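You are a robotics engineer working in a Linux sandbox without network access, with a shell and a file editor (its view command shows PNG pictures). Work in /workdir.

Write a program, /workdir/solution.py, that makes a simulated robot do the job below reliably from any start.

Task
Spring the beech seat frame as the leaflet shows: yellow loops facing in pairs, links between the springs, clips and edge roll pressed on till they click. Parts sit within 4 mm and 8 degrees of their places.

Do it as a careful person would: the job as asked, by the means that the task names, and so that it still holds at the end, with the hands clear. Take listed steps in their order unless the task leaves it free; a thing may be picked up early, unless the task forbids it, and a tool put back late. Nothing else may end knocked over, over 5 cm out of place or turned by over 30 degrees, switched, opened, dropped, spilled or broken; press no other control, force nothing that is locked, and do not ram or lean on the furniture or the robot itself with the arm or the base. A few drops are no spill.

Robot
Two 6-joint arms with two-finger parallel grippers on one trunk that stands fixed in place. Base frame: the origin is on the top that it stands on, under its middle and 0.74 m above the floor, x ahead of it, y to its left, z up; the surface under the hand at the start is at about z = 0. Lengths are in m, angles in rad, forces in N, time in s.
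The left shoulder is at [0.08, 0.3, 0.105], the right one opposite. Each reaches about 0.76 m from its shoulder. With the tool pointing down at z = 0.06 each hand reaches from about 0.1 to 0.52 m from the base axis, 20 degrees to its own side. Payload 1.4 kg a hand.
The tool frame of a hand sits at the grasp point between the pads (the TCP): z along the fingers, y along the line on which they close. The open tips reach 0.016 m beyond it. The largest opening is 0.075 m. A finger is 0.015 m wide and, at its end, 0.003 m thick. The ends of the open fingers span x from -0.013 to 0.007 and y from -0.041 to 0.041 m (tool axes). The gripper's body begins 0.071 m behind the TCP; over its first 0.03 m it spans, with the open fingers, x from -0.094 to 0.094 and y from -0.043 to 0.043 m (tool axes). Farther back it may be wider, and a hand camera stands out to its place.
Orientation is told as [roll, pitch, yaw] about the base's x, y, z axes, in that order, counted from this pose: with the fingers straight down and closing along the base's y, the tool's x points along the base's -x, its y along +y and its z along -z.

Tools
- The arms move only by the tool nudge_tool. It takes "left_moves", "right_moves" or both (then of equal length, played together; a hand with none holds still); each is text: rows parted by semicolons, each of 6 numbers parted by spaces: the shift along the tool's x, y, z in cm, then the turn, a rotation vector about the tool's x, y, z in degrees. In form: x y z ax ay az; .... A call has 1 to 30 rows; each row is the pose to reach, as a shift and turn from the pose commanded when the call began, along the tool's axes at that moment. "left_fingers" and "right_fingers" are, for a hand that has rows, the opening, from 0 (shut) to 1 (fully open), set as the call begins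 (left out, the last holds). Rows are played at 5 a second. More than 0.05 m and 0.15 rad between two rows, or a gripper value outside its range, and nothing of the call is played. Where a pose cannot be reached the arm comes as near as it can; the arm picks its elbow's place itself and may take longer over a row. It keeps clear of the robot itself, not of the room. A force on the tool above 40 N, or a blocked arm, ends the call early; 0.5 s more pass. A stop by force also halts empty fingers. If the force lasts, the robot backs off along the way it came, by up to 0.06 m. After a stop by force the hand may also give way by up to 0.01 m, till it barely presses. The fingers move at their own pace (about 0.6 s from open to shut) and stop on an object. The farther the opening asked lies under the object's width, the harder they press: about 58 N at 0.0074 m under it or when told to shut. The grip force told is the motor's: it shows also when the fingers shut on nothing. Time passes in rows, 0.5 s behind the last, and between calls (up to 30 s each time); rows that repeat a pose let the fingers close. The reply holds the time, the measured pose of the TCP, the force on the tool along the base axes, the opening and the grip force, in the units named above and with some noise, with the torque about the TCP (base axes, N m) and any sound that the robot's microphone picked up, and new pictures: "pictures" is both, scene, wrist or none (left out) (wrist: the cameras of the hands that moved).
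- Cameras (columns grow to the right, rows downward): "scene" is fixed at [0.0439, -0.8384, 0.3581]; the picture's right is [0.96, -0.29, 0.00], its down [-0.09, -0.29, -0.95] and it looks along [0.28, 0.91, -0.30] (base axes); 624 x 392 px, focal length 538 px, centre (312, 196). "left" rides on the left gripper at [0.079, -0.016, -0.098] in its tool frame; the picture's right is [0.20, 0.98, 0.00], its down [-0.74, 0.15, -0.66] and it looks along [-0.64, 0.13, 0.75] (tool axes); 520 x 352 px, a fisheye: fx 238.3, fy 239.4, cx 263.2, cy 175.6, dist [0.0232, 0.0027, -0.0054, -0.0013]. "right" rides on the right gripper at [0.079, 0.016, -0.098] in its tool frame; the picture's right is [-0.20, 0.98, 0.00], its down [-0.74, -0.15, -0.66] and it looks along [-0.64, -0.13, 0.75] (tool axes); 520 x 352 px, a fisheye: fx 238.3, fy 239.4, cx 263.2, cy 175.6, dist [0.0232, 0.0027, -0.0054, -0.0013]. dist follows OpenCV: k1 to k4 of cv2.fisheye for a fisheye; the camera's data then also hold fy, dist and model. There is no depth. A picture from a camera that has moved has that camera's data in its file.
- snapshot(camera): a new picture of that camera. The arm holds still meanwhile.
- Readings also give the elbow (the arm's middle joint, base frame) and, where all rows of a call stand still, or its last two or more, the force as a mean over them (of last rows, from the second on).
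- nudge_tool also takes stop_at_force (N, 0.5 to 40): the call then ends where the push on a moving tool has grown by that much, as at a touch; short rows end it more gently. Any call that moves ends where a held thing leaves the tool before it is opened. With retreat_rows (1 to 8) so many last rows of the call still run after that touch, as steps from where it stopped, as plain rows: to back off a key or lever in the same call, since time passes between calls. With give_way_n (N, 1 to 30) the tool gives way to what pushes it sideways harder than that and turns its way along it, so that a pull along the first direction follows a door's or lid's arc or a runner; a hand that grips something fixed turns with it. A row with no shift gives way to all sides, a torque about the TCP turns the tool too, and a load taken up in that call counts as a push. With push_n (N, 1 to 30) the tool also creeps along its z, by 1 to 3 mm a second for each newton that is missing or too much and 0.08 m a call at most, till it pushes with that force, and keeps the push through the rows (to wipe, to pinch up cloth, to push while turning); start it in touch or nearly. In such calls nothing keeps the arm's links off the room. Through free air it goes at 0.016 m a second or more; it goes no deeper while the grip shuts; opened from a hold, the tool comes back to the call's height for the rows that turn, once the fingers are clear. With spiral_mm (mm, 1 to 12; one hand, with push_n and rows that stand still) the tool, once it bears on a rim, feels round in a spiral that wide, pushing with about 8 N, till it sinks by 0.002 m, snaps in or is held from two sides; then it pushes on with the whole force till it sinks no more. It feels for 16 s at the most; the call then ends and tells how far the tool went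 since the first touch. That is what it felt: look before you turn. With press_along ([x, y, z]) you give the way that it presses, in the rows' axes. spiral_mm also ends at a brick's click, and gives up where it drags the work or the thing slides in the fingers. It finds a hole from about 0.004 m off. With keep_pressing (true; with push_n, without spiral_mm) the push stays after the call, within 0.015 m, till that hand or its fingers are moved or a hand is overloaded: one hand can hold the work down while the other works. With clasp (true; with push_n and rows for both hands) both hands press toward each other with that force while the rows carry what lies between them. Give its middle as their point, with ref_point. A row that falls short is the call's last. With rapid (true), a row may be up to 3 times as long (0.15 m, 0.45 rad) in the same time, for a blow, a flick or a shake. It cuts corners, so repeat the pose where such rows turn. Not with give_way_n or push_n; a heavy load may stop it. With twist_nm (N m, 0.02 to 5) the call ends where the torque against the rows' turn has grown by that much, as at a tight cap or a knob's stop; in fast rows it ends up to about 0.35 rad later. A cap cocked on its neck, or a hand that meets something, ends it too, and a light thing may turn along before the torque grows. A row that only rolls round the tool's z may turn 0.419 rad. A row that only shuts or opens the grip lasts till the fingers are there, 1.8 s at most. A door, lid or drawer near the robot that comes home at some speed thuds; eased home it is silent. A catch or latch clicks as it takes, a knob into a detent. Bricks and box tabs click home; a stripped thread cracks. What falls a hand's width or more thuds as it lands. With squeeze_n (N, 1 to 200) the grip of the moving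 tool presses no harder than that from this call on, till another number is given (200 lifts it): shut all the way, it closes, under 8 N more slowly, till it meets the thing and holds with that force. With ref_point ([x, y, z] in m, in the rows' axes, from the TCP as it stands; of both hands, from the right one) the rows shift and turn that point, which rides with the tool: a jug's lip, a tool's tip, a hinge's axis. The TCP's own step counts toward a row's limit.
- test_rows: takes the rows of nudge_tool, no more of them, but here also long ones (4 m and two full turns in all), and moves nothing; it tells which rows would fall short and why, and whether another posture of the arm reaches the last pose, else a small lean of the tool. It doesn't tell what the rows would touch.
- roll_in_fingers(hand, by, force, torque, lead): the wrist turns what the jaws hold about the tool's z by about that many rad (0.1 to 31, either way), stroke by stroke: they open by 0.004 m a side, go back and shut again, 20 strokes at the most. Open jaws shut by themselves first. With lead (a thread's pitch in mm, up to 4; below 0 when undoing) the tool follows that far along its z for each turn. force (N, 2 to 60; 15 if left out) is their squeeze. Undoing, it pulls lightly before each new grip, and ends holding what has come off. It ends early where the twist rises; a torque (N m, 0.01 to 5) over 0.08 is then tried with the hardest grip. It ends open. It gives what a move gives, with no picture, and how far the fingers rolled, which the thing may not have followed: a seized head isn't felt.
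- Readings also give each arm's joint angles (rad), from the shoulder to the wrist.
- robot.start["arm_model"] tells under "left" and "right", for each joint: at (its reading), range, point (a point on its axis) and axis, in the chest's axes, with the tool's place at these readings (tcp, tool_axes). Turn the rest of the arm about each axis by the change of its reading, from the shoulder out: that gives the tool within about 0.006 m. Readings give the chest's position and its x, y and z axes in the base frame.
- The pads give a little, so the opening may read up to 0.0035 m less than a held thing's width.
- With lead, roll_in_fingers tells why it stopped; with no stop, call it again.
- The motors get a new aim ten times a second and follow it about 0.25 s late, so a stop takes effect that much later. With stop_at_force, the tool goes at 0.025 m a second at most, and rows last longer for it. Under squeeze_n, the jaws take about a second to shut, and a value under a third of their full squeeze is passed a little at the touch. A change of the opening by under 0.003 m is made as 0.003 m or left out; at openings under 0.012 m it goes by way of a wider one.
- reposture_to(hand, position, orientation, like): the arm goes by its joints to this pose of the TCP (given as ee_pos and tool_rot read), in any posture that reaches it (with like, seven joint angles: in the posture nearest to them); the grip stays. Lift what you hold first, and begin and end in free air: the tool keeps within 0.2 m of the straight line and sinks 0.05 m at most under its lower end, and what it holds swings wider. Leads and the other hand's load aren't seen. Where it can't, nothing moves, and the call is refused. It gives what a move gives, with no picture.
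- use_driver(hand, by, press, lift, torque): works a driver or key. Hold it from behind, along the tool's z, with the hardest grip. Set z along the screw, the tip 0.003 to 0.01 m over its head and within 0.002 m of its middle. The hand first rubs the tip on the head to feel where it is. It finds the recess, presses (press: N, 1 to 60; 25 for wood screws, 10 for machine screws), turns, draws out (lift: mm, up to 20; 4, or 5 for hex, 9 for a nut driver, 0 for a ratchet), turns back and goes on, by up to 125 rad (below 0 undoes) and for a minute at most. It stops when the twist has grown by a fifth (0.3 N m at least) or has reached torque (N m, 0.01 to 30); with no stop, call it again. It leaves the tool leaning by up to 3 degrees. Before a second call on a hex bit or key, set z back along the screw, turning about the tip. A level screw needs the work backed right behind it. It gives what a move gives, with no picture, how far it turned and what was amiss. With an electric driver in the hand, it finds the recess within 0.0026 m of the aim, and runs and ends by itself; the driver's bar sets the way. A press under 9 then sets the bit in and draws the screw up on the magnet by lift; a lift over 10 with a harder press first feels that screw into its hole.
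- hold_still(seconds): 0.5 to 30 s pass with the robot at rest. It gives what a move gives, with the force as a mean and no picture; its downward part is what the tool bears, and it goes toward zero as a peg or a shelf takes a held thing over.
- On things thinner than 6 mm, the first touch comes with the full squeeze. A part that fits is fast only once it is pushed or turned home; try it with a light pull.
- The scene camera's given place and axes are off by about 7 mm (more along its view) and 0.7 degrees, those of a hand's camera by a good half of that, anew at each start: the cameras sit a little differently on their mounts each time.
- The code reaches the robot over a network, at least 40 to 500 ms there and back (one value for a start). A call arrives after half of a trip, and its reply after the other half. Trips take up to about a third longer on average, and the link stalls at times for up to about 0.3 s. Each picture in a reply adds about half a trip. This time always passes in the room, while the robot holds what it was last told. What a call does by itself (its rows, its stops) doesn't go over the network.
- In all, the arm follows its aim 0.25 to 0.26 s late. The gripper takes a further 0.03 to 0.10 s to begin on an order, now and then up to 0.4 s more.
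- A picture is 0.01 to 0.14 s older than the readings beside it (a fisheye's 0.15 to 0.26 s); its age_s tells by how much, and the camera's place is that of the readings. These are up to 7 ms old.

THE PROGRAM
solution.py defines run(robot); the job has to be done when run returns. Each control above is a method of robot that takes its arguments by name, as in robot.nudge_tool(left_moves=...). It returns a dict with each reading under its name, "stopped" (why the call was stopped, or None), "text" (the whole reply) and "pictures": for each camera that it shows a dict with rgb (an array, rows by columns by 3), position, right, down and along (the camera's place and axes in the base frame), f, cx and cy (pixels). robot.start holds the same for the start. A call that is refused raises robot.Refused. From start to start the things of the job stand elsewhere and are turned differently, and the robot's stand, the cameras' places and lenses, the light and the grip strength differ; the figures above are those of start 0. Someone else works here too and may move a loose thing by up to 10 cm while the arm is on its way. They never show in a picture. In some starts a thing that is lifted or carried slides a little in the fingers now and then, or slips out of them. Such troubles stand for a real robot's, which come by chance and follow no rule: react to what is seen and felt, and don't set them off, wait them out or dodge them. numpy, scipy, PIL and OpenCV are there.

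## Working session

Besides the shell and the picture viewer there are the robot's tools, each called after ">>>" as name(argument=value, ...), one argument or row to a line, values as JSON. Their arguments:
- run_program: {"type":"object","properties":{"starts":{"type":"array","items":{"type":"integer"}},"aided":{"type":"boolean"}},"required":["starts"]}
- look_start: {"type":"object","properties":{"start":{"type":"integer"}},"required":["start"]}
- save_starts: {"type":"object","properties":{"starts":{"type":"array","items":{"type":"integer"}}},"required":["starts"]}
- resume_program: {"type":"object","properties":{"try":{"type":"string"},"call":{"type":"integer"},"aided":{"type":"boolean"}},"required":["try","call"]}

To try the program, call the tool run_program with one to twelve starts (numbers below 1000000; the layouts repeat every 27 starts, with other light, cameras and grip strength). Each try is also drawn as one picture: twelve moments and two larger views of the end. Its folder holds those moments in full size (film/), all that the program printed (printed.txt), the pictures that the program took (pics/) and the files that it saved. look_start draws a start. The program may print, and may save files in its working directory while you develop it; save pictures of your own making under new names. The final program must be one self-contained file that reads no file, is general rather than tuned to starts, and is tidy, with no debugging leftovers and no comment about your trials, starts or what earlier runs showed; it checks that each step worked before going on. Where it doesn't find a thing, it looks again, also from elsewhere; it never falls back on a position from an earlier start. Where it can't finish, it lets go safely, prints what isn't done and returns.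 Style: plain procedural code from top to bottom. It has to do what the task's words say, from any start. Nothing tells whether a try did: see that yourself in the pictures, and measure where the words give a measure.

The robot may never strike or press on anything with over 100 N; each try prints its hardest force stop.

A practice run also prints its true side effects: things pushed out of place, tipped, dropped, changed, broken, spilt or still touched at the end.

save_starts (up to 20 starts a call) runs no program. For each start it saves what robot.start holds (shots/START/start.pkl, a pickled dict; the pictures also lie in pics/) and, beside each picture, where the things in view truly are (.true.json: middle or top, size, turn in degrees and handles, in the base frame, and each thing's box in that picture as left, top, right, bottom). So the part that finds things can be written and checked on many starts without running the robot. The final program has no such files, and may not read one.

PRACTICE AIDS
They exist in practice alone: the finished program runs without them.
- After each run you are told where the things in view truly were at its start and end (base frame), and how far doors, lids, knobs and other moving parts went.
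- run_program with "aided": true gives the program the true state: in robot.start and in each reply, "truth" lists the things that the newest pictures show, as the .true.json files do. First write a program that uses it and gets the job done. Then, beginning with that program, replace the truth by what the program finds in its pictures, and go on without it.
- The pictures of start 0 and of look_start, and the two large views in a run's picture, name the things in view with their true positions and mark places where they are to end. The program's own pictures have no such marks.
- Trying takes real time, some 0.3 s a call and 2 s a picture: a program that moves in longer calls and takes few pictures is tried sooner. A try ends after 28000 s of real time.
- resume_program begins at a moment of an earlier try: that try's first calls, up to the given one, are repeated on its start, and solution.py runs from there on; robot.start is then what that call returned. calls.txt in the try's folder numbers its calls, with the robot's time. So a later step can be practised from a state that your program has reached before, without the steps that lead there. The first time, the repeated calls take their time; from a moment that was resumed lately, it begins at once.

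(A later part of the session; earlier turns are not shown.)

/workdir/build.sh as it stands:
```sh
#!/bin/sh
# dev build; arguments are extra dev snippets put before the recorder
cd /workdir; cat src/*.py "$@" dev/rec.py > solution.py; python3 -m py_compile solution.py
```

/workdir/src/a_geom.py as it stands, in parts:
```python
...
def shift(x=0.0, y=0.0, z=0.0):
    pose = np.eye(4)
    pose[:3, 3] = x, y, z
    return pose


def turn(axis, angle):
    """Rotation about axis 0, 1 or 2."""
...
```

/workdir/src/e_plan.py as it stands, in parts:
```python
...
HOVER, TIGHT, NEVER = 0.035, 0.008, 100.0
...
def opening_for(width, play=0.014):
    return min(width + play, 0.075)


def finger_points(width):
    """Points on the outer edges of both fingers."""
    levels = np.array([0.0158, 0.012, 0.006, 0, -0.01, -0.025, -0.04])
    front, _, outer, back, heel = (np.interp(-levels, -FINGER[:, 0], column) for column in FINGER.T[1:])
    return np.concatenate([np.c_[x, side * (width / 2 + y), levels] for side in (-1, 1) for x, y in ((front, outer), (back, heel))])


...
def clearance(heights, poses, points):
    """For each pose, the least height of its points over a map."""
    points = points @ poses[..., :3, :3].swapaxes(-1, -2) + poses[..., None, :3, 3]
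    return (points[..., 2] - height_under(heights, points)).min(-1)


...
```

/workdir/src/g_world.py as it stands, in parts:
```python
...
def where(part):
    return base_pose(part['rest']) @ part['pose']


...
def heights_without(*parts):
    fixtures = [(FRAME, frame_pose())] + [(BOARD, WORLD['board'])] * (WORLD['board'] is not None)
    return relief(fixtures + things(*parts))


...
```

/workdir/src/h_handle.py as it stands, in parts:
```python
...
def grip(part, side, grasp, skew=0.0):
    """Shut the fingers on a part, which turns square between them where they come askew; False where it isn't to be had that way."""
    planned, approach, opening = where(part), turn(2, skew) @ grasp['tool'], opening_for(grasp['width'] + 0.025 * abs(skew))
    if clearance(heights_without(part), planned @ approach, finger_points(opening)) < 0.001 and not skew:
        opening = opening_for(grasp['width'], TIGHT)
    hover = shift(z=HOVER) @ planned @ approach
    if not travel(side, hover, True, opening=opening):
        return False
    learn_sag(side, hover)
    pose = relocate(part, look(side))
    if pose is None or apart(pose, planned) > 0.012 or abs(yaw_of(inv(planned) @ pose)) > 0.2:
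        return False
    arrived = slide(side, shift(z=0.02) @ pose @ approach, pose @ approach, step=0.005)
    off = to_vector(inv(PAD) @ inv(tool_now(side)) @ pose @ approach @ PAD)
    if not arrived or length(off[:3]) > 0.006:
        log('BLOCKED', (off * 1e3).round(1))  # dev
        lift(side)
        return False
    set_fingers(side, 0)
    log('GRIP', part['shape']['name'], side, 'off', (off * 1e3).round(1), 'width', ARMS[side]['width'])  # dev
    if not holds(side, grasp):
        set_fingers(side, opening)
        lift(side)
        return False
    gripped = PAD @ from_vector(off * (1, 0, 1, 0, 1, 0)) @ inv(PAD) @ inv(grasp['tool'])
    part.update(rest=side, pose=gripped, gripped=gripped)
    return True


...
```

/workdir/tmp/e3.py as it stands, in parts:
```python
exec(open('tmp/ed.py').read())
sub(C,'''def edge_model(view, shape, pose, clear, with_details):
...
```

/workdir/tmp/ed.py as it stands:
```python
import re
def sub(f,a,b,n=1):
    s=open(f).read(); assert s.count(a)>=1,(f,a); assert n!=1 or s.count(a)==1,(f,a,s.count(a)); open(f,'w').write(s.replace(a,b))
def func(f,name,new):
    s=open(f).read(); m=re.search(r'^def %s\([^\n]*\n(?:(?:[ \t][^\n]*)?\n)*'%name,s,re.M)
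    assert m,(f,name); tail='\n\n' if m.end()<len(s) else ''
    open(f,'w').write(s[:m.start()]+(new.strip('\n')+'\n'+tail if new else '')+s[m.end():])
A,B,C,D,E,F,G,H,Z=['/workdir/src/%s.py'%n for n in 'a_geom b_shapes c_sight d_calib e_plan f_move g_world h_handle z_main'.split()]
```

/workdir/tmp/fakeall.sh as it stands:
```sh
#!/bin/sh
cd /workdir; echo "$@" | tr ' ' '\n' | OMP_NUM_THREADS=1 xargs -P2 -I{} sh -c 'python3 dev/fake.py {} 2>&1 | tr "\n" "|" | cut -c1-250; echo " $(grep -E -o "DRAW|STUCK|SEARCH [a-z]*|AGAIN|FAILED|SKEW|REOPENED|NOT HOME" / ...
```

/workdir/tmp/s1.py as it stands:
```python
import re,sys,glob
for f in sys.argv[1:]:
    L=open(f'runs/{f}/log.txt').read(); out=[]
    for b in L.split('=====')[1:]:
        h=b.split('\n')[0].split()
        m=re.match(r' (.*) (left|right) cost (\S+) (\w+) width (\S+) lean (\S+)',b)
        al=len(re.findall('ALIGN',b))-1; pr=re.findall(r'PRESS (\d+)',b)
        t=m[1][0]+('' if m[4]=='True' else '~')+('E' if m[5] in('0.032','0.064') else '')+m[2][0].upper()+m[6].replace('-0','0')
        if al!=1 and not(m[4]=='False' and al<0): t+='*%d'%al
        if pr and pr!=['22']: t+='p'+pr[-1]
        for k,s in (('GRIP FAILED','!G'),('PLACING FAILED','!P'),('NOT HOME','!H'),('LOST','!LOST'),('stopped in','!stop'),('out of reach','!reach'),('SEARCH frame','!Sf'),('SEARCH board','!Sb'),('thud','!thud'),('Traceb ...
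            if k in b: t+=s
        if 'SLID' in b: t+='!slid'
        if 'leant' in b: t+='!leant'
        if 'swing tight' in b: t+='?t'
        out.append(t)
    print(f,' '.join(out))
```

```bash
cd /workdir; cat > tmp/e4.py <<'E'
exec(open('tmp/ed.py').read())
sub(H,'''    planned, approach, opening = where(part), turn(2, skew) @ grasp['tool'], opening_for(grasp['width'] + 0.025 * abs(skew))
    if clearance(heights_without(part), planned @ approach, finger_points(opening)) < 0.001 and not skew:
        opening = opening_for(grasp['width'], TIGHT)
    hover = shift(z=HOVER) @ planned @ approach
''','''    planned, approach, width = where(part), turn(2, skew) @ grasp['tool'], grasp['width'] + 0.025 * abs(skew)
    roomy = clearance(heights_without(part), planned @ approach, finger_points(opening_for(width))) > 0.001
    hover, opening = shift(z=HOVER) @ planned @ approach, opening_for(width) if roomy else opening_for(width, TIGHT)
''')
E
python3 tmp/e4.py; for k in SLID LOST "PLACING FAILED" "NOT HOME" REOPENED AGAIN "DRAW FRAME" "heard: .*pop" "heard: .*thud" "no frame"; do echo "$k: $(grep -c "$k" runs/02[3457]_*/log.txt | grep -v ':0' | sed 's/runs.0//; s/_start/-/; s/.log.txt//' | tr '\n' ' ')"; done; grep -h -o "heard: [a-z ,;]*" runs/02[3457]_*/log.txt | sort | uniq -c; cat dev/fake.py
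```

```text
SLID: 24-16:1 24-31:1 
LOST: 25-30:1 25-40:1 
PLACING FAILED: 23-14:1 25-30:1 25-40:1 27-57:1 27-84:1 
NOT HOME: 23-7:1 
REOPENED: 24-13:1 25-35:2 25-39:3 
AGAIN: 
DRAW FRAME: 24-36:1 25-33:1 25-35:1 
heard: .*pop: 23-15:1 24-13:1 24-22:1 25-22:1 
heard: .*thud: 
no frame: 23-10:4 23-12:3 23-13:4 23-14:3 23-15:3 23-16:4 23-17:3 23-19:4 23-20:3 23-21:3 23-7:4 23-8:3 24-13:4 24-16:4 24-20:3 24-22:11 24-23:3 24-24:11 24-25:3 24-26:4 24-29:11 24-30:2 24-31:4 24-36:4 25-16:5 25-22:5 25-26:4 25-30:1 25-33:3 25-34:4 25-35:3 25-38:3 25-39:6 25-40:3 25-45:4 25-47:3 27-28:3 27-32:3 27-37:3 27-41:2 27-42:3 27-44:3 27-46:4 27-48:2 27-50:3 27-57:2 27-58:3 27-84:2 
      4 heard: pop
    401 heard: snap
# offline stand-in: python3 dev/fake.py LAYOUT [events]; events like move:frame:12 (at pick n), drop:3, slip:5
import os,sys,pickle,runpy,time,numpy as np,cv2
from scipy.spatial.transform import Rotation as Ro
lay=int(sys.argv[1]); EV=[e.split(':') for e in sys.argv[2:]]
d='/tmp/fake/%d'%lay; os.makedirs(d,exist_ok=True); os.chdir(d)
g=runpy.run_path('/workdir/solution.py')['run'].__globals__; globals().update({k:v for k,v in g.items() if not k.startswith('_') and k!='run'})
L=pickle.load(open('/workdir/dev/layouts.pkl','rb'))[lay]; rng=np.random.default_rng(lay)
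B=L['clips'][0]@shift(0.028,-0.069,-0.02)
W=dict(frame=L['frame'],board=B,table=np.eye(4))
P=[dict(shape=S,pose=X,on='table') for S,l in((SPRING,L['springs']),(LINK,L['links']),(ROLL,L['roll'])) for X in l]+[dict(shape=CLIP,pose=x,on='board') for x in SLOTS]
COL=dict(wood=(215,180,135),white=(200,205,205),red=(190,60,45),blue=(90,125,165),dark=(45,45,45),hole=(40,30,20))
def at(p): return W[p['on']]@p['pose']
def _margin(q): return np.minimum(np.minimum(q - JOINT_LOW, JOINT_HIGH - q).min(-1), q[..., 2] - ELBOW_BEND - 0.2)
class R:
    Refused=KeyError
    def __init__(s):
        st=pickle.load(open(f'/workdir/shots/{lay}/start.pkl','rb')); s.st=st; s.w={}; s.cmd={}; s.M={}; s.t=0; s.picks=0; s.n=0; s.pics=0
        for h in SIDES: W[h]=s.cmd[h]=read_pose(st,h); s.w[h]=0.075; s.M[h]=inv(W[h])@camera_pose(st['pictures'][h])
        s.start=dict(s.reply(),pictures={h:s.pic(h) for h in SIDES})
    def pic(s,h):
        s.pics+=1; p=s.st['pictures'][h]; C=W[h]@s.M[h]; im=np.zeros((704,1040,3),np.uint8); im[:]=(88,110,92)
        v=dict(camera=C,dist=np.array(p['dist']),focal=2*np.array([p['f'],p['fy']]),centre=2*np.array([p['cx'],p['cy']])+.5)
        def poly(c,col):
            if ((c-C[:3,3])@C[:3,2]).max()<0.01: return
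            cv2.fillPoly(im,[np.round((project(v,rim(v,c,3)[0]))*16).astype(np.int32)],col,shift=4)
        def show(S,X):
            for c in S.get('pieces',()): poly(apply(X,c),COL[S['colour']])
            for c,k in S.get('details',()): poly(apply(X,c),COL[k])
            if 'line' in S:
                l=apply(X,S['line']); px=np.round(project(v,l)*16).astype(int); z=length(l-C[:3,3])
                for i in range(199):
                    if (l[i]-C[:3,3])@C[:3,2]>0.02: cv2.line(im,tuple(px[i]),tuple(px[i+1]),(225,190,50) if 94<=i<105 else (62,65,70),max(1,int(.004*v['focal'][0]/z[i])),shift=4)
        show(FRAME,W['frame']); show(BOARD,W['board'])
        for q in sorted(P,key=lambda q:at(q)[2,3]-0.01*length(at(q)[:3,3]-C[:3,3])):
            show(CLIP_BODY if q['shape'] is CLIP and q['on'] in('frame','board') else q['shape'],at(q))
        show(finger_shape(s.w[h]),W[h])
        im=cv2.GaussianBlur(cv2.resize(im,(520,352),interpolation=cv2.INTER_AREA),(0,0),.7)
        im=np.clip(im+rng.normal(size=im.shape)*2,0,255).astype(np.uint8)
        if os.environ.get('PICS'): cv2.imwrite('%03d.png'%s.n,im[...,::-1])
        return dict(p,rgb=im,position=C[:3,3],right=C[:3,0],down=C[:3,1],along=C[:3,2])
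    def reply(s,heard=None,stopped=None):
        r=dict(stopped=stopped,text='time'+('\nheard: '+heard if heard else ''),pictures={},time=s.t); s.n+=1
        if heard: r['heard']=heard
        for h in SIDES:
            r.update({h+'_ee_pos':W[h][:3,3],h+'_tool_rot':Ro.from_matrix((W[h]@TOOL_DOWN)[:3,:3]).as_euler('xyz'),h+'_grip_width':s.w[h],h+'_grip_force':0,h+'_joint angles':[0]*7,h+'_force':[0,0,0]})
        return r
    def snapshot(s,camera): s.n+=1; return dict(pictures={camera:s.pic(camera)},text='')
    def reposture_to(s,hand,position,orientation,like=None):
        X=shift(*position); X[:3,:3]=Ro.from_euler('xyz',orientation).as_matrix(); W[hand]=s.cmd[hand]=X@TOOL_DOWN; return s.reply()
    def test_rows(s,**k): return s.reply()
    def seat(s,p):
        for S,seats in STEPS:
            for x in seats:
                if S is p['shape']:
                    for y in alike(S,x):
                        e=to_vector(inv(W['frame']@y)@at(p))
                        if length(e[:2])<.012 and abs(e[5])<.3 and e[2]<0.016: return y,length(e[:2])
        return None,1
    def free(s,p,fall=False):
        y,e=s.seat(p)
        if e<0.003: p.update(on='frame',pin=None,pose=y if p.get('home') or not p['shape']['clicks'] else shift(z=.002)@y)
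        else:
            if not fall and at(p)[2,3]>0.006: print('DROPPED',p['shape']['name'],at(p)[:3,3])
            p.update(pose=level(at(p)),on='table')
    def nudge_tool(s,**k):
        heard=stopped=None
        for h in SIDES:
            if h+'_moves' not in k: continue
            held=next((p for p in P if p['on']==h),None); o=k.get(h+'_fingers')
            if o is not None:
                assert 0<=o<=1
                if held and o*.075>s.w[h]: s.free(held); held=None
                if not held:
                    old,s.w[h]=s.w[h],o*.075; s.fr=None; t=apply(inv(W['frame'])@W[h],np.array([0,0,.012]))
                    if o==0 and abs(abs(t[0])-.146)<.006 and abs(t[1])<.1 and t[2]<.028: s.fr=(h,inv(W[h])@W['frame']); s.w[h]=.027
                    for p in P:
                        X=inv(W[h]@shift(0,0,.009))@at(p)
                        for G,w,_ in p['shape']['grips']:
                            mid=apply(X@G,np.array([0,0,p['shape']['tips']+.004]))
                            if o==0 and abs(mid[0])<.012 and abs(mid[2])<.012 and abs(mid[1])<(old-w)/2 and abs((X@G)[1,1])>.9 and not held:
                                pin=s.seat(p)[0] if p['on']=='frame' and p['shape']['clicks'] else None; Y=at(p); a=wrap(np.arctan2(W[h][1,1],W[h][0,1])-np.arctan2((Y@G)[1,1],(Y@G)[0,1]),np.pi); p.update(on='table',pose=Y@G@turn(2,a)@inv(G))
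                                held=p; p.update(pose=shift(0,-mid[1],0)@inv(W[h])@at(p),on=h,pin=pin); s.w[h]=w-.001; s.picks+=1; s.since=0
            rows=np.array([r.split() for r in k[h+'_moves'].split(';')],float)/np.repeat([100,180/np.pi],3); assert len(rows)<=30
            Q=[np.eye(4)]+[from_vector(v) for v in rows]; c0=s.cmd[h]; s.t+=.2*len(rows)+.7
            for a,b in zip(Q,Q[1:]):
                v=to_vector(inv(a)@b); assert length(v[:3])<=0.05 and length(v[3:])<=0.15,v
                W[h]=s.cmd[h]=c0@b
                if getattr(s,'fr',None) and s.fr[0]==h: W['frame']=level(W[h]@s.fr[1])
                if _margin(inverse(h,W[h]))<-0.19: print('LIMIT',h,s.n,inverse(h,W[h]))
                if held and len(rows)>8:
                    if not hasattr(s,'H') or s.H[0]!=(s.picks,): s.H=((s.picks,),relief([(FRAME,W['frame']),(BOARD,W['board'])]+[(p['shape'],at(p)) for p in P if p is not held]))
                    c=clearance(s.H[1],at(held),footprint(held['shape'],0)); v2=to_vector(inv(c0@a)@W[h]); mv=length((c0@a)[:2,3]-W[h][:2,3])
                    if c<0 and mv>0.015: print('SCRAPE',held['shape']['name'],s.n,round(c,3),W[h][:3,3].round(2))
                if held:
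                    y,e=s.seat(held)
                    if held.get('pin') is not None:
                        if at(held)[2,3]<held['pin'][2,3]+0.014: y=held['pin']
                        else: held['pin']=None; heard='pop' if held.get('home') else heard; held['home']=False
                    if y is not None and (at(held)[2,3]<y[2,3]-0.003 or held.get('pin') is not None):
                        if at(held)[2,3]<y[2,3]-.012 and not held.get('home') and held['shape']['clicks']: held['home']=True; heard='snap'
                        held['pin']=y; W[h]=(W['frame']@y)@inv(held['pose'])
                    for e in EV:
                        if e[0] in('drop','slip') and int(e[1])==s.picks and W[h][2,3]>0.1:
                            EV.remove(e); print('event',e,held['shape']['name'])
                            if e[0]=='slip': held['pose']=PAD@from_vector([.002,0,.003,0,.1,0])@inv(PAD)@held['pose']
                            else: s.free(held,True); held=None; s.w[h]=0; stopped='lost'; break
                    if stopped: break
                for p in P:
                    if not held and p['on']=='frame' and p['shape']['clicks'] and not p.get('home') and s.w[h]<.01:
                        tip=apply(inv(at(p))@W[h],np.array([0,0,.016]))
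                        if abs(tip[1])<.01 and abs(tip[0])<np.concatenate(p['shape']['pieces'])[:,0].max() and tip[2]<0: p.update(home=True,pose=shift(z=-.004)@p['pose']); heard='snap'
            for e in EV:
                if e[0]=='pop' and int(e[1])<=s.picks and not held:
                    EV.remove(e); p=[p for p in P if p.get('home')][int(e[2])]; p.update(home=False,pose=shift(z=.002)@p['pose']); heard='pop'; print('event',e)
                if e[0]=='move' and int(e[2])<=s.picks and not held and W[h][2,3]>0.1:
                    EV.remove(e); print('event',e); D=flat(*np.array(e[3:6],float))
                    if e[1] in W: W[e[1]]=shift(*D[:3,3])@W[e[1]]@turn(2,yaw_of(D))
                    else:
                        p=[p for p in P if p['shape']['name'].endswith(e[1]) and p['on']=='table'][-1]; p['pose']=shift(*D[:3,3])@p['pose']@turn(2,yaw_of(D))
        return s.reply(heard,stopped)
t=time.time(); r=R(); g['run'](r)
ok=sum(p['on']=='frame' and (p.get('home') or not p['shape']['clicks']) for p in P)
print('layout',lay,'in place',ok,'of 17; picks',r.picks,'calls',r.n,'pics',r.pics,'sim %.0f s, cpu %.0f s'%(r.t,time.time()-t))
```

```bash
cd /workdir; ./build.sh; time sh tmp/fakeall.sh 1 20
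```

```text
layout 20 in place 17 of 17; picks 19 calls 383 pics 92 sim 919 s, cpu 39 s|	 
layout 1 in place 17 of 17; picks 21 calls 402 pics 95 sim 957 s, cpu 41 s|	 
real	0m41.211s
user	1m18.886s
sys	0m0.603s
```

>>> run_program(
  starts=[108,55,82,56,63,51,52,74,60,61,53,43],
)

```text
start 108: the program ran to its end; ended at 932 s after 362 calls; force stops 0; side effects: none; picture: runs/028_start108/film.png
truly, at the start (base frame, m): beech seat frame middle [0.32, 0.131, 0.022], turned 102.0 degrees; zigzag spring middle [0.255, 0.474, 0.01], turned -8.0 degrees; zigzag spring middle [0.339, 0.472, 0.01], turned 0.0 degrees; zigzag spring middle [0.431, 0.491, 0.01], turned -179.0 degrees; zigzag spring middle [0.503, 0.458, 0.01], turned -2.0 degrees; spring link middle [0.356, -0.218, 0.01], turned -91.0 degrees; spring link middle [0.413, -0.17, 0.01], turned -102.0 degrees; spring link middle [0.471, -0.177, 0.01], turned -76.0 degrees; spring link middle [0.548, -0.21, 0.01], turned 174.0 degrees; spring clip middle [0.242, -0.203, 0.019], turned -91.0 degrees; spring clip middle [0.241, -0.249, 0.019], turned -91.0 degrees; spring clip middle [0.24, -0.295, 0.019], turned -91.0 degrees; spring clip middle [0.24, -0.341, 0.019], turned -91.0 degrees; spring clip middle [0.298, -0.204, 0.019], turned -91.0 degrees; spring clip middle [0.297, -0.25, 0.019], turned -91.0 degrees; spring clip middle [0.296, -0.296, 0.019], turned -91.0 degrees
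truly, at the end (base frame, m): beech seat frame middle [0.32, 0.131, 0.022], turned 102.0 degrees; zigzag spring middle [0.304, 0.157, 0.038], turned 102.0 degrees; zigzag spring middle [0.316, 0.097, 0.038], turned -79.0 degrees; zigzag spring middle [0.329, 0.038, 0.038], turned 101.0 degrees; zigzag spring middle [0.292, 0.219, 0.038], turned -79.0 degrees; spring link middle [0.322, 0.066, 0.048], turned -78.0 degrees; spring link middle [0.297, 0.188, 0.048], turned -78.0 degrees; spring link middle [0.286, 0.122, 0.048], turned -78.0 degrees; spring link middle [0.334, 0.132, 0.048], turned -78.0 degrees; spring clip middle [0.424, 0.121, 0.031], turned -78.0 degrees; spring clip middle [0.412, 0.182, 0.031], turned -78.0 degrees; spring clip middle [0.221, 0.016, 0.031], turned -78.0 degrees; spring clip middle [0.183, 0.198, 0.031], turned 102.0 degrees; spring clip middle [0.399, 0.242, 0.031], turned -79.0 degrees; spring clip middle [0.208, 0.076, 0.031], turned -78.0 degrees; spring clip middle [0.437, 0.06, 0.031], turned -78.0 degrees

start 55: the program ran to its end; ended at 1073 s after 419 calls; force stops 0; side effects: none; picture: runs/028_start55/film.png
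truly, at the start (base frame, m): beech seat frame middle [0.319, 0.194, 0.022], turned 0.0 degrees; zigzag spring middle [0.142, 0.558, 0.01], turned -28.0 degrees; zigzag spring middle [0.318, 0.569, 0.01], turned -30.0 degrees; zigzag spring middle [0.435, 0.607, 0.01], turned 0.0 degrees; zigzag spring middle [0.557, 0.591, 0.01], turned -5.0 degrees; spring link middle [0.427, -0.071, 0.01], turned 103.0 degrees; spring link middle [0.443, -0.211, 0.01], turned -123.0 degrees; spring link middle [0.566, -0.114, 0.01], turned 27.0 degrees; spring link middle [0.489, -0.097, 0.01], turned -86.0 degrees; spring clip middle [0.209, -0.061, 0.019], turned -79.0 degrees; spring clip middle [0.218, -0.106, 0.019], turned -79.0 degrees; spring clip middle [0.227, -0.151, 0.019], turned -79.0 degrees; spring clip middle [0.236, -0.196, 0.019], turned -79.0 degrees; spring clip middle [0.264, -0.05, 0.019], turned -79.0 degrees; spring clip middle [0.273, -0.095, 0.019], turned -79.0 degrees; spring clip middle [0.282, -0.14, 0.019], turned -79.0 degrees
truly, at the end (base frame, m): beech seat frame middle [0.319, 0.194, 0.022], turned 0.0 degrees; zigzag spring middle [0.226, 0.205, 0.038], turned 0.0 degrees; zigzag spring middle [0.349, 0.204, 0.038], turned 0.0 degrees; zigzag spring middle [0.411, 0.203, 0.038], turned 180.0 degrees; zigzag spring middle [0.289, 0.204, 0.038], turned -180.0 degrees; spring link middle [0.379, 0.203, 0.048], turned 180.0 degrees; spring link middle [0.257, 0.205, 0.048], turned 178.0 degrees; spring link middle [0.319, 0.228, 0.048], turned -180.0 degrees; spring link middle [0.321, 0.179, 0.048], turned 180.0 degrees; spring clip middle [0.412, 0.314, 0.031], turned 180.0 degrees; spring clip middle [0.226, 0.315, 0.031], turned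 180.0 degrees; spring clip middle [0.287, 0.094, 0.031], turned 0.0 degrees; spring clip middle [0.225, 0.094, 0.031], turned 0.0 degrees; spring clip middle [0.411, 0.093, 0.031], turned -180.0 degrees; spring clip middle [0.35, 0.314, 0.031], turned 180.0 degrees; spring clip middle [0.288, 0.315, 0.031], turned 180.0 degrees

start 82: the program ran to its end; ended at 1123 s after 432 calls; force stops 0; side effects: none; picture: runs/028_start82/film.png
truly, at the start (base frame, m): beech seat frame middle [0.319, 0.194, 0.022], turned 0.0 degrees; zigzag spring middle [0.142, 0.558, 0.01], turned -28.0 degrees; zigzag spring middle [0.318, 0.569, 0.01], turned -30.0 degrees; zigzag spring middle [0.435, 0.607, 0.01], turned 0.0 degrees; zigzag spring middle [0.557, 0.591, 0.01], turned -5.0 degrees; spring link middle [0.427, -0.071, 0.01], turned 103.0 degrees; spring link middle [0.443, -0.211, 0.01], turned -123.0 degrees; spring link middle [0.566, -0.114, 0.01], turned 27.0 degrees; spring link middle [0.489, -0.097, 0.01], turned -86.0 degrees; spring clip middle [0.209, -0.061, 0.019], turned -79.0 degrees; spring clip middle [0.218, -0.106, 0.019], turned -79.0 degrees; spring clip middle [0.227, -0.151, 0.019], turned -79.0 degrees; spring clip middle [0.236, -0.196, 0.019], turned -79.0 degrees; spring clip middle [0.264, -0.05, 0.019], turned -79.0 degrees; spring clip middle [0.273, -0.095, 0.019], turned -79.0 degrees; spring clip middle [0.282, -0.14, 0.019], turned -79.0 degrees
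truly, at the end (base frame, m): beech seat frame middle [0.319, 0.194, 0.022], turned 0.0 degrees; zigzag spring middle [0.226, 0.204, 0.038], turned -1.0 degrees; zigzag spring middle [0.35, 0.204, 0.038], turned 0.0 degrees; zigzag spring middle [0.412, 0.204, 0.038], turned 180.0 degrees; zigzag spring middle [0.288, 0.204, 0.038], turned 180.0 degrees; spring link middle [0.38, 0.203, 0.048], turned -180.0 degrees; spring link middle [0.258, 0.204, 0.048], turned 0.0 degrees; spring link middle [0.319, 0.228, 0.048], turned 0.0 degrees; spring link middle [0.319, 0.179, 0.048], turned 180.0 degrees; spring clip middle [0.288, 0.314, 0.031], turned 0.0 degrees; spring clip middle [0.226, 0.315, 0.031], turned 0.0 degrees; spring clip middle [0.287, 0.094, 0.031], turned 0.0 degrees; spring clip middle [0.225, 0.094, 0.031], turned 0.0 degrees; spring clip middle [0.411, 0.093, 0.031], turned 180.0 degrees; spring clip middle [0.412, 0.314, 0.031], turned 0.0 degrees; spring clip middle [0.35, 0.314, 0.031], turned 0.0 degrees

start 56: the program ran to its end; ended at 1042 s after 398 calls; force stops 0; side effects: none; picture: runs/028_start56/film.png
truly, at the start (base frame, m): beech seat frame middle [0.357, 0.053, 0.022], turned -91.0 degrees; zigzag spring middle [0.216, 0.365, 0.01], turned -7.0 degrees; zigzag spring middle [0.303, 0.374, 0.01], turned 2.0 degrees; zigzag spring middle [0.393, 0.375, 0.01], turned -9.0 degrees; zigzag spring middle [0.484, 0.408, 0.01], turned 2.0 degrees; spring link middle [0.399, -0.253, 0.01], turned -60.0 degrees; spring link middle [0.345, -0.4, 0.01], turned 41.0 degrees; spring link middle [0.478, -0.305, 0.01], turned 117.0 degrees; spring link middle [0.542, -0.28, 0.01], turned -53.0 degrees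; spring clip middle [0.19, -0.272, 0.019], turned -89.0 degrees; spring clip middle [0.191, -0.318, 0.019], turned -89.0 degrees; spring clip middle [0.192, -0.364, 0.019], turned -89.0 degrees; spring clip middle [0.193, -0.41, 0.019], turned -89.0 degrees; spring clip middle [0.246, -0.271, 0.019], turned -89.0 degrees; spring clip middle [0.247, -0.317, 0.019], turned -89.0 degrees; spring clip middle [0.248, -0.363, 0.019], turned -89.0 degrees
truly, at the end (base frame, m): beech seat frame middle [0.357, 0.053, 0.022], turned -91.0 degrees; zigzag spring middle [0.366, 0.08, 0.038], turned 89.0 degrees; zigzag spring middle [0.366, 0.019, 0.038], turned -91.0 degrees; zigzag spring middle [0.367, 0.144, 0.038], turned -91.0 degrees; zigzag spring middle [0.365, -0.04, 0.038], turned 89.0 degrees; spring link middle [0.367, 0.112, 0.048], turned 89.0 degrees; spring link middle [0.365, -0.012, 0.048], turned 89.0 degrees; spring link middle [0.341, 0.05, 0.048], turned -91.0 degrees; spring link middle [0.39, 0.049, 0.048], turned 89.0 degrees; spring clip middle [0.258, 0.147, 0.031], turned 89.0 degrees; spring clip middle [0.257, 0.085, 0.031], turned 89.0 degrees; spring clip middle [0.256, 0.023, 0.031], turned -91.0 degrees; spring clip middle [0.478, 0.144, 0.031], turned -90.0 degrees; spring clip middle [0.255, -0.039, 0.031], turned -91.0 degrees; spring clip middle [0.478, 0.082, 0.031], turned -91.0 degrees; spring clip middle [0.477, 0.02, 0.031], turned -91.0 degrees

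start 63: the program ran to its end; ended at 867 s after 362 calls; force stops 0; side effects: none; picture: runs/028_start63/film.png
truly, at the start (base frame, m): beech seat frame middle [0.39, -0.184, 0.022], turned 95.0 degrees; zigzag spring middle [0.141, 0.053, 0.01], turned 24.0 degrees; zigzag spring middle [0.269, 0.174, 0.01], turned 0.0 degrees; zigzag spring middle [0.337, 0.129, 0.01], turned 0.0 degrees; zigzag spring middle [0.449, 0.168, 0.01], turned 16.0 degrees; spring link middle [0.402, -0.487, 0.01], turned -118.0 degrees; spring link middle [0.4, -0.632, 0.01], turned -80.0 degrees; spring link middle [0.479, -0.486, 0.01], turned -85.0 degrees; spring link middle [0.553, -0.509, 0.01], turned -60.0 degrees; spring clip middle [0.279, -0.474, 0.019], turned -117.0 degrees; spring clip middle [0.258, -0.515, 0.019], turned -117.0 degrees; spring clip middle [0.237, -0.556, 0.019], turned -117.0 degrees; spring clip middle [0.216, -0.597, 0.019], turned -117.0 degrees; spring clip middle [0.329, -0.499, 0.019], turned -117.0 degrees; spring clip middle [0.308, -0.54, 0.019], turned -117.0 degrees; spring clip middle [0.287, -0.581, 0.019], turned -117.0 degrees
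truly, at the end (base frame, m): beech seat frame middle [0.39, -0.184, 0.022], turned 95.0 degrees; zigzag spring middle [0.387, -0.276, 0.038], turned 95.0 degrees; zigzag spring middle [0.377, -0.155, 0.038], turned 95.0 degrees; zigzag spring middle [0.382, -0.216, 0.038], turned -85.0 degrees; zigzag spring middle [0.371, -0.093, 0.038], turned -85.0 degrees; spring link middle [0.385, -0.246, 0.048], turned 94.0 degrees; spring link middle [0.375, -0.123, 0.048], turned 94.0 degrees; spring link middle [0.355, -0.188, 0.048], turned 95.0 degrees; spring link middle [0.403, -0.183, 0.048], turned 95.0 degrees; spring clip middle [0.278, -0.287, 0.031], turned -85.0 degrees; spring clip middle [0.273, -0.225, 0.031], turned -85.0 degrees; spring clip middle [0.498, -0.268, 0.031], turned -85.0 degrees; spring clip middle [0.482, -0.083, 0.031], turned -85.0 degrees; spring clip middle [0.487, -0.145, 0.031], turned -85.0 degrees; spring clip middle [0.492, -0.207, 0.031], turned -85.0 degrees; edge roll middle [0.525, -0.173, 0.045], turned 95.0 degrees

start 51: the program ran to its end; ended at 1047 s after 402 calls; force stops 0; side effects: none; picture: runs/028_start51/film.png
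truly, at the start (base frame, m): beech seat frame middle [0.348, 0.24, 0.022], turned -90.0 degrees; zigzag spring middle [0.178, 0.573, 0.01], turned 0.0 degrees; zigzag spring middle [0.265, 0.59, 0.01], turned -5.0 degrees; zigzag spring middle [0.396, 0.553, 0.01], turned -20.0 degrees; zigzag spring middle [0.508, 0.605, 0.01], turned -1.0 degrees; spring link middle [0.373, -0.067, 0.01], turned -102.0 degrees; spring link middle [0.423, -0.194, 0.01], turned -61.0 degrees; spring link middle [0.522, -0.032, 0.01], turned -94.0 degrees; spring link middle [0.542, -0.2, 0.01], turned -109.0 degrees; spring clip middle [0.194, -0.104, 0.019], turned -79.0 degrees; spring clip middle [0.203, -0.149, 0.019], turned -79.0 degrees; spring clip middle [0.212, -0.194, 0.019], turned -79.0 degrees; spring clip middle [0.22, -0.239, 0.019], turned -79.0 degrees; spring clip middle [0.249, -0.093, 0.019], turned -79.0 degrees; spring clip middle [0.258, -0.138, 0.019], turned -79.0 degrees; spring clip middle [0.267, -0.183, 0.019], turned -79.0 degrees
truly, at the end (base frame, m): beech seat frame middle [0.348, 0.24, 0.022], turned -90.0 degrees; zigzag spring middle [0.357, 0.334, 0.038], turned -90.0 degrees; zigzag spring middle [0.357, 0.21, 0.038], turned -90.0 degrees; zigzag spring middle [0.357, 0.147, 0.038], turned 90.0 degrees; zigzag spring middle [0.358, 0.271, 0.038], turned 90.0 degrees; spring link middle [0.358, 0.303, 0.048], turned -90.0 degrees; spring link middle [0.334, 0.242, 0.048], turned 90.0 degrees; spring link middle [0.383, 0.24, 0.048], turned -90.0 degrees; spring link middle [0.357, 0.178, 0.048], turned -91.0 degrees; spring clip middle [0.468, 0.334, 0.031], turned -90.0 degrees; spring clip middle [0.247, 0.271, 0.031], turned 90.0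 degrees; spring clip middle [0.468, 0.272, 0.031], turned -90.0 degrees; spring clip middle [0.468, 0.21, 0.031], turned -90.0 degrees; spring clip middle [0.247, 0.333, 0.031], turned 90.0 degrees; spring clip middle [0.247, 0.209, 0.031], turned 90.0 degrees; spring clip middle [0.468, 0.148, 0.031], turned -90.0 degrees

start 52: the program ran to its end; ended at 1087 s after 379 calls; force stops 0; side effects: none; picture: runs/028_start52/film.png
truly, at the start (base frame, m): beech seat frame middle [0.416, 0.112, 0.022], turned -85.0 degrees; zigzag spring middle [0.262, 0.439, 0.01], turned 5.0 degrees; zigzag spring middle [0.353, 0.42, 0.01], turned 1.0 degrees; zigzag spring middle [0.431, 0.439, 0.01], turned -2.0 degrees; zigzag spring middle [0.549, 0.439, 0.01], turned 4.0 degrees; spring link middle [0.433, -0.222, 0.01], turned -80.0 degrees; spring link middle [0.413, -0.342, 0.01], turned -113.0 degrees; spring link middle [0.591, -0.218, 0.01], turned -93.0 degrees; spring link middle [0.526, -0.254, 0.01], turned 75.0 degrees; spring clip middle [0.262, -0.241, 0.019], turned -83.0 degrees; spring clip middle [0.268, -0.286, 0.019], turned -83.0 degrees; spring clip middle [0.273, -0.332, 0.019], turned -83.0 degrees; spring clip middle [0.278, -0.378, 0.019], turned -83.0 degrees; spring clip middle [0.318, -0.234, 0.019], turned -83.0 degrees; spring clip middle [0.323, -0.28, 0.019], turned -83.0 degrees; spring clip middle [0.329, -0.326, 0.019], turned -83.0 degrees
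truly, at the end (base frame, m): beech seat frame middle [0.355, 0.132, 0.022], turned -92.0 degrees; zigzag spring middle [0.369, 0.224, 0.038], turned -92.0 degrees; zigzag spring middle [0.367, 0.163, 0.038], turned 87.0 degrees; zigzag spring middle [0.364, 0.102, 0.038], turned -92.0 degrees; zigzag spring middle [0.361, 0.039, 0.038], turned 88.0 degrees; spring link middle [0.362, 0.07, 0.048], turned -92.0 degrees; spring link middle [0.342, 0.133, 0.048], turned -93.0 degrees; spring link middle [0.389, 0.132, 0.048], turned -92.0 degrees; spring link middle [0.366, 0.194, 0.048], turned 88.0 degrees; spring clip middle [0.474, 0.096, 0.031], turned -92.0 degrees; spring clip middle [0.479, 0.22, 0.031], turned -92.0 degrees; spring clip middle [0.254, 0.106, 0.031], turned 88.0 degrees; spring clip middle [0.259, 0.229, 0.031], turned 88.0 degrees; spring clip middle [0.477, 0.158, 0.031], turned -92.0 degrees; spring clip middle [0.256, 0.168, 0.031], turned 88.0 degrees; spring clip middle [0.251, 0.044, 0.031], turned -92.0 degrees

start 74: the program ran to its end; ended at 1143 s after 408 calls; force stops 0; side effects: none; picture: runs/028_start74/film.png
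truly, at the start (base frame, m): beech seat frame middle [0.331, 0.212, 0.022], turned -173.0 degrees; zigzag spring middle [0.101, 0.529, 0.01], turned 7.0 degrees; zigzag spring middle [0.248, 0.561, 0.01], turned 27.0 degrees; zigzag spring middle [0.374, 0.6, 0.01], turned 1.0 degrees; zigzag spring middle [0.46, 0.585, 0.01], turned 8.0 degrees; spring link middle [0.353, -0.092, 0.01], turned -98.0 degrees; spring link middle [0.515, -0.133, 0.01], turned 72.0 degrees; spring link middle [0.424, -0.071, 0.01], turned 133.0 degrees; spring link middle [0.44, -0.232, 0.01], turned -112.0 degrees; spring clip middle [0.16, -0.071, 0.019], turned -72.0 degrees; spring clip middle [0.174, -0.115, 0.019], turned -72.0 degrees; spring clip middle [0.188, -0.159, 0.019], turned -72.0 degrees; spring clip middle [0.202, -0.203, 0.019], turned -72.0 degrees; spring clip middle [0.213, -0.054, 0.019], turned -72.0 degrees; spring clip middle [0.227, -0.098, 0.019], turned -72.0 degrees; spring clip middle [0.241, -0.142, 0.019], turned -72.0 degrees
truly, at the end (base frame, m): beech seat frame middle [0.33, 0.212, 0.022], turned -173.0 degrees; zigzag spring middle [0.301, 0.199, 0.038], turned -173.0 degrees; zigzag spring middle [0.422, 0.213, 0.038], turned -174.0 degrees; zigzag spring middle [0.239, 0.193, 0.038], turned 7.0 degrees; zigzag spring middle [0.362, 0.205, 0.038], turned 6.0 degrees; spring link middle [0.391, 0.211, 0.048], turned 7.0 degrees; spring link middle [0.328, 0.227, 0.048], turned 7.0 degrees; spring link middle [0.271, 0.196, 0.048], turned -174.0 degrees; spring link middle [0.334, 0.178, 0.048], turned 7.0 degrees; spring clip middle [0.35, 0.315, 0.031], turned -173.0 degrees; spring clip middle [0.411, 0.322, 0.031], turned -173.0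 degrees; spring clip middle [0.226, 0.301, 0.031], turned -173.0 degrees; spring clip middle [0.437, 0.103, 0.031], turned 7.0 degrees; spring clip middle [0.288, 0.308, 0.031], turned -173.0 degrees; spring clip middle [0.375, 0.096, 0.031], turned 7.0 degrees; spring clip middle [0.313, 0.089, 0.031], turned 7.0 degrees

start 60: the program ran to its end; ended at 1070 s after 411 calls; force stops 0; side effects: none; picture: runs/028_start60/film.png
truly, at the start (base frame, m): beech seat frame middle [0.286, 0.267, 0.022], turned -88.0 degrees; zigzag spring middle [0.167, 0.593, 0.01], turned 12.0 degrees; zigzag spring middle [0.268, 0.588, 0.01], turned 7.0 degrees; zigzag spring middle [0.36, 0.574, 0.01], turned 3.0 degrees; zigzag spring middle [0.444, 0.567, 0.01], turned -1.0 degrees; spring link middle [0.346, -0.059, 0.01], turned -113.0 degrees; spring link middle [0.336, -0.204, 0.01], turned -102.0 degrees; spring link middle [0.563, -0.067, 0.01], turned 40.0 degrees; spring link middle [0.44, -0.122, 0.01], turned -133.0 degrees; spring clip middle [0.19, -0.049, 0.019], turned -113.0 degrees; spring clip middle [0.172, -0.091, 0.019], turned -113.0 degrees; spring clip middle [0.154, -0.133, 0.019], turned -113.0 degrees; spring clip middle [0.136, -0.176, 0.019], turned -113.0 degrees; spring clip middle [0.242, -0.071, 0.019], turned -113.0 degrees; spring clip middle [0.223, -0.113, 0.019], turned -113.0 degrees; spring clip middle [0.205, -0.156, 0.019], turned -113.0 degrees
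truly, at the end (base frame, m): beech seat frame middle [0.286, 0.267, 0.022], turned -88.0 degrees; zigzag spring middle [0.292, 0.36, 0.038], turned -88.0 degrees; zigzag spring middle [0.296, 0.237, 0.038], turned -89.0 degrees; zigzag spring middle [0.299, 0.175, 0.038], turned 92.0 degrees; zigzag spring middle [0.294, 0.299, 0.038], turned 92.0 degrees; spring link middle [0.292, 0.33, 0.048], turned -88.0 degrees; spring link middle [0.299, 0.206, 0.048], turned -87.0 degrees; spring link middle [0.27, 0.267, 0.048], turned -88.0 degrees; spring link middle [0.319, 0.269, 0.048], turned 93.0 degrees; spring clip middle [0.182, 0.356, 0.031], turned 92.0 degrees; spring clip middle [0.189, 0.17, 0.031], turned -88.0 degrees; spring clip middle [0.41, 0.178, 0.031], turned -88.0 degrees; spring clip middle [0.187, 0.232, 0.031], turned -88.0 degrees; spring clip middle [0.403, 0.364, 0.031], turned -88.0 degrees; spring clip middle [0.405, 0.302, 0.031], turned -88.0 degrees; spring clip middle [0.407, 0.24, 0.031], turned -88.0 degrees

start 61: the program ran to its end; ended at 1043 s after 401 calls; force stops 0; side effects: none; picture: runs/028_start61/film.png
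truly, at the start (base frame, m): beech seat frame middle [0.367, 0.252, 0.022], turned -93.0 degrees; zigzag spring middle [0.209, 0.589, 0.01], turned 5.0 degrees; zigzag spring middle [0.319, 0.564, 0.01], turned -20.0 degrees; zigzag spring middle [0.432, 0.594, 0.01], turned 2.0 degrees; zigzag spring middle [0.6, 0.654, 0.01], turned 14.0 degrees; spring link middle [0.359, -0.099, 0.01], turned -75.0 degrees; spring link middle [0.531, -0.188, 0.01], turned -94.0 degrees; spring link middle [0.563, -0.05, 0.01], turned 132.0 degrees; spring link middle [0.427, -0.223, 0.01], turned -48.0 degrees; spring clip middle [0.18, -0.079, 0.019], turned -64.0 degrees; spring clip middle [0.2, -0.121, 0.019], turned -64.0 degrees; spring clip middle [0.22, -0.162, 0.019], turned -64.0 degrees; spring clip middle [0.24, -0.203, 0.019], turned -64.0 degrees; spring clip middle [0.231, -0.055, 0.019], turned -64.0 degrees; spring clip middle [0.251, -0.096, 0.019], turned -64.0 degrees; spring clip middle [0.271, -0.138, 0.019], turned -64.0 degrees
truly, at the end (base frame, m): beech seat frame middle [0.367, 0.252, 0.022], turned -93.0 degrees; zigzag spring middle [0.381, 0.344, 0.038], turned -93.0 degrees; zigzag spring middle [0.375, 0.221, 0.038], turned -94.0 degrees; zigzag spring middle [0.378, 0.283, 0.038], turned 86.0 degrees; zigzag spring middle [0.372, 0.159, 0.038], turned 86.0 degrees; spring link middle [0.38, 0.313, 0.048], turned 87.0 degrees; spring link middle [0.374, 0.189, 0.048], turned -93.0 degrees; spring link middle [0.352, 0.254, 0.048], turned -93.0 degrees; spring link middle [0.402, 0.25, 0.048], turned -94.0 degrees; spring clip middle [0.489, 0.276, 0.031], turned 87.0 degrees; spring clip middle [0.485, 0.214, 0.031], turned 87.0 degrees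; spring clip middle [0.269, 0.289, 0.031], turned 87.0 degrees; spring clip middle [0.482, 0.152, 0.031], turned -94.0 degrees; spring clip middle [0.493, 0.338, 0.031], turned 87.0 degrees; spring clip middle [0.265, 0.228, 0.031], turned 86.0 degrees; spring clip middle [0.273, 0.351, 0.031], turned 87.0 degrees

start 53: the program ran to its end; ended at 1131 s after 399 calls; force stops 0; side effects: none; picture: runs/028_start53/film.png
truly, at the start (base frame, m): beech seat frame middle [0.309, 0.076, 0.022], turned -84.0 degrees; zigzag spring middle [0.199, 0.403, 0.01], turned -5.0 degrees; zigzag spring middle [0.284, 0.4, 0.01], turned 4.0 degrees; zigzag spring middle [0.356, 0.434, 0.01], turned 2.0 degrees; zigzag spring middle [0.439, 0.406, 0.01], turned 7.0 degrees; spring link middle [0.343, -0.262, 0.01], turned -84.0 degrees; spring link middle [0.367, -0.363, 0.01], turned -59.0 degrees; spring link middle [0.437, -0.249, 0.01], turned -78.0 degrees; spring link middle [0.497, -0.303, 0.01], turned -85.0 degrees; spring clip middle [0.165, -0.273, 0.019], turned -69.0 degrees; spring clip middle [0.182, -0.316, 0.019], turned -69.0 degrees; spring clip middle [0.198, -0.359, 0.019], turned -69.0 degrees; spring clip middle [0.215, -0.402, 0.019], turned -69.0 degrees; spring clip middle [0.217, -0.253, 0.019], turned -69.0 degrees; spring clip middle [0.252, -0.286, 0.019], turned -50.0 degrees; spring clip middle [0.251, -0.338, 0.019], turned -69.0 degrees
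truly, at the end (base frame, m): beech seat frame middle [0.309, 0.076, 0.022], turned -84.0 degrees; zigzag spring middle [0.316, 0.107, 0.038], turned 96.0 degrees; zigzag spring middle [0.328, -0.016, 0.038], turned 96.0 degrees; zigzag spring middle [0.309, 0.17, 0.038], turned -84.0 degrees; zigzag spring middle [0.322, 0.047, 0.038], turned -84.0 degrees; spring link middle [0.313, 0.139, 0.048], turned 96.0 degrees; spring link middle [0.294, 0.075, 0.048], turned 96.0 degrees; spring link middle [0.325, 0.016, 0.048], turned -84.0 degrees; spring link middle [0.345, 0.08, 0.048], turned -85.0 degrees; spring clip middle [0.425, 0.119, 0.031], turned 96.0 degrees; spring clip middle [0.206, 0.096, 0.031], turned 96.0 degrees; spring clip middle [0.2, 0.158, 0.031], turned 96.0 degrees; spring clip middle [0.212, 0.035, 0.031], turned -84.0 degrees; spring clip middle [0.419, 0.18, 0.031], turned -84.0 degrees; spring clip middle [0.219, -0.027, 0.031], turned -84.0 degrees; spring clip middle [0.432, 0.057, 0.031], turned -84.0 degrees

start 43: the program ran to its end; ended at 1103 s after 431 calls; force stops 0; side effects: none; picture: runs/028_start43/film.png
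truly, at the start (base frame, m): beech seat frame middle [0.423, 0.12, 0.022], turned -93.0 degrees; zigzag spring middle [0.207, 0.461, 0.01], turned -28.0 degrees; zigzag spring middle [0.355, 0.5, 0.01], turned 0.0 degrees; zigzag spring middle [0.433, 0.479, 0.01], turned -1.0 degrees; zigzag spring middle [0.526, 0.447, 0.01], turned 1.0 degrees; spring link middle [0.527, -0.196, 0.01], turned -89.0 degrees; spring link middle [0.543, -0.284, 0.01], turned -109.0 degrees; spring link middle [0.431, -0.237, 0.01], turned -82.0 degrees; spring link middle [0.598, -0.202, 0.01], turned -109.0 degrees; spring clip middle [0.273, -0.22, 0.019], turned -80.0 degrees; spring clip middle [0.281, -0.265, 0.019], turned -80.0 degrees; spring clip middle [0.288, -0.311, 0.019], turned -80.0 degrees; spring clip middle [0.296, -0.356, 0.019], turned -80.0 degrees; spring clip middle [0.328, -0.21, 0.019], turned -80.0 degrees; spring clip middle [0.336, -0.256, 0.019], turned -80.0 degrees; spring clip middle [0.344, -0.301, 0.019], turned -80.0 degrees
truly, at the end (base frame, m): beech seat frame middle [0.423, 0.12, 0.022], turned -93.0 degrees; zigzag spring middle [0.436, 0.213, 0.038], turned -93.0 degrees; zigzag spring middle [0.435, 0.149, 0.038], turned 87.0 degrees; zigzag spring middle [0.432, 0.089, 0.038], turned -93.0 degrees; zigzag spring middle [0.429, 0.027, 0.038], turned 87.0 degrees; spring link middle [0.41, 0.121, 0.048], turned -93.0 degrees; spring link middle [0.436, 0.181, 0.048], turned 89.0 degrees; spring link middle [0.431, 0.058, 0.048], turned -93.0 degrees; spring link middle [0.458, 0.118, 0.048], turned -93.0 degrees; spring clip middle [0.327, 0.218, 0.031], turned -92.0 degrees; spring clip middle [0.544, 0.146, 0.031], turned -93.0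 degrees; spring clip middle [0.547, 0.208, 0.031], turned -93.0 degrees; spring clip middle [0.542, 0.084, 0.031], turned -93.0 degrees; spring clip middle [0.318, 0.032, 0.031], turned -93.0 degrees; spring clip middle [0.324, 0.156, 0.031], turned 87.0 degrees; spring clip middle [0.321, 0.094, 0.031], turned -93.0 degrees
```

```bash
cd /workdir; python3 tmp/s1.py $(ls runs | grep ^028); ls runs/028_start52 runs/028_start52/film; for k in SLID LOST "PLACING FAILED" "NOT HOME" REOPENED AGAIN "DRAW FRAME" "heard: .*pop" "STUCK" "stopped in" "BLOCKED"; do echo "$k: $(grep -c "$k" runs/028_*/log.txt | grep -v ':0' | sed 's/runs.0//; s/_start/-/; s/.log.txt//' | tr '\n' ' ')"; done; grep -n "chi [0-9][0-9][0-9]\|DRAW" runs/028_start52/log.txt | head
```

```text
028_start108 sL-25 sL5*2 sL10*2 sL0 cEL35 cEL30 cER25 cEL25*2 cR30 cR20 cR10 cR5 lR35 lR20 lR25 lR30 e~R15 eL10
028_start43 sL10*2 sL0 s~L15 sL15 sL-5 c~R10 cL15 c~R5 cL25!reach c~R5 cL20 cR35!stop cEL30 cR-15 cR15 cR5*2 l~R15 lL-5 lR25 lR40 lR30 eR15*-1!G eL-25
028_start51 sL0 sL0 sL25!H sL0 sL5?t cEL30?t cEL25 cEL20 cL-5 cL-5 cR-10?t cL10?t cL-5*4?t lR35 lL15?t lL-30*-1!G lL-30 lL40*-1!G?t l~R5?t lL0?t eL0p29
028_start52 sL5 sL0 s~L20 sL5 sL-5 c~R10 cL10 c~R10 cL10 cEL35 cER35!stop cR30 cER20*2 cR-5 cR10 lR40 lR20 lER40 lR25 eR15
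028_start53 sL10 sL5 s~L0 sL15 s~L0 sL5 c~R-40 cL15?t cR-35*2 cEL35?t cR25 cR-15*2 cR15*2 cR0 cR0 lR25 lR10 lR20*-1!G lER20 lR15 eR5p29
028_start55 sL0 sL0 s~L35 sL0 s~L15 sL5?t cL-10?t cR20?t cR15 cR10*2 cL-5?t cL-5 cL5 cL0?t l~R5 lL0?t lL20 l~R25!G?t l~R30 lL20?t lR-30?t eL5p29
028_start56 sL10 sL0 s~L5 sL15*2?t sL-20 c~R0 cL15*2 c~R0*2 cL10 cER-20 cR-30*2 cR30*2 cER10*2 cR5 cR0 lR25 lR15 lR20 lR15 eR5p29
028_start60 sL0*2 sL0 sL0 sL10?t cL-25*-1!G!reach?t c~R-5*3?t cL-25*2?t cEL20!reach cEL0 cL15 cL10 cL10?t cL5 cL5?t lR35 lL10?t l~R25?t lL10?t l~R5?t lL10?t eR30p29!stop?t
028_start61 sL0 sL0 s~L45 sL0 sL15?t cEL25*2?t cER20?t cEL15?t cEL15 cL10 cL0 cL10 cL10?t lR40 lL15?t l~ER30?t lL0?t l~R0?t lL0?t eL0
028_start63 sR-15?t sR-15 sR25 sL20*2 cR20 cR15 cR15 cR15 cR0 cR0 cR0 cR0 lR15*-1!G lR15 lR0 lR30*2 lR-5 e~R0 eR-25p29
028_start74 s~L0 sL5 sL0 sL15 sL5?t cEL20?t cL-15 cR15*3?t cR10*2 cL0?t cL0 cL0 cL0?t lL15?t lL10*-1!G?t lL25?t l~R15?t lL0?t l~R0?t lL5?t eL0p29
028_start82 sL0 sL0 s~L35 sL0 s~L15 sL5?t cL-10?t cR20*5?t cR15*3 cR10*3 cL-5?t cL-5 cL5 cL0?t l~R5 lL10?t lL20 l~R25?t lL15?t lR-30?t e~L10 eL0
runs/028_start52:
calls.pkl
calls.txt
film
film.png
log.txt
pics
printed.txt
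solution.py

runs/028_start52/film:
00_0s.png
01_43s.png
02_85s.png
03_126s.png
04_186s.png
05_269s.png
06_341s.png
07_477s.png
08_665s.png
09_828s.png
10_974s.png
11_1087s.png
SLID: 
LOST: 
PLACING FAILED: 
NOT HOME: 28-51:1 
REOPENED: 
AGAIN: 
DRAW FRAME: 28-60:1 28-63:1 
heard: .*pop: 
STUCK: 
stopped in: 28-43:1 28-52:1 28-60:1 
BLOCKED: 28-51:1 28-60:1 
14:[27] learn left chi 3161.3 share 0.95 572
```

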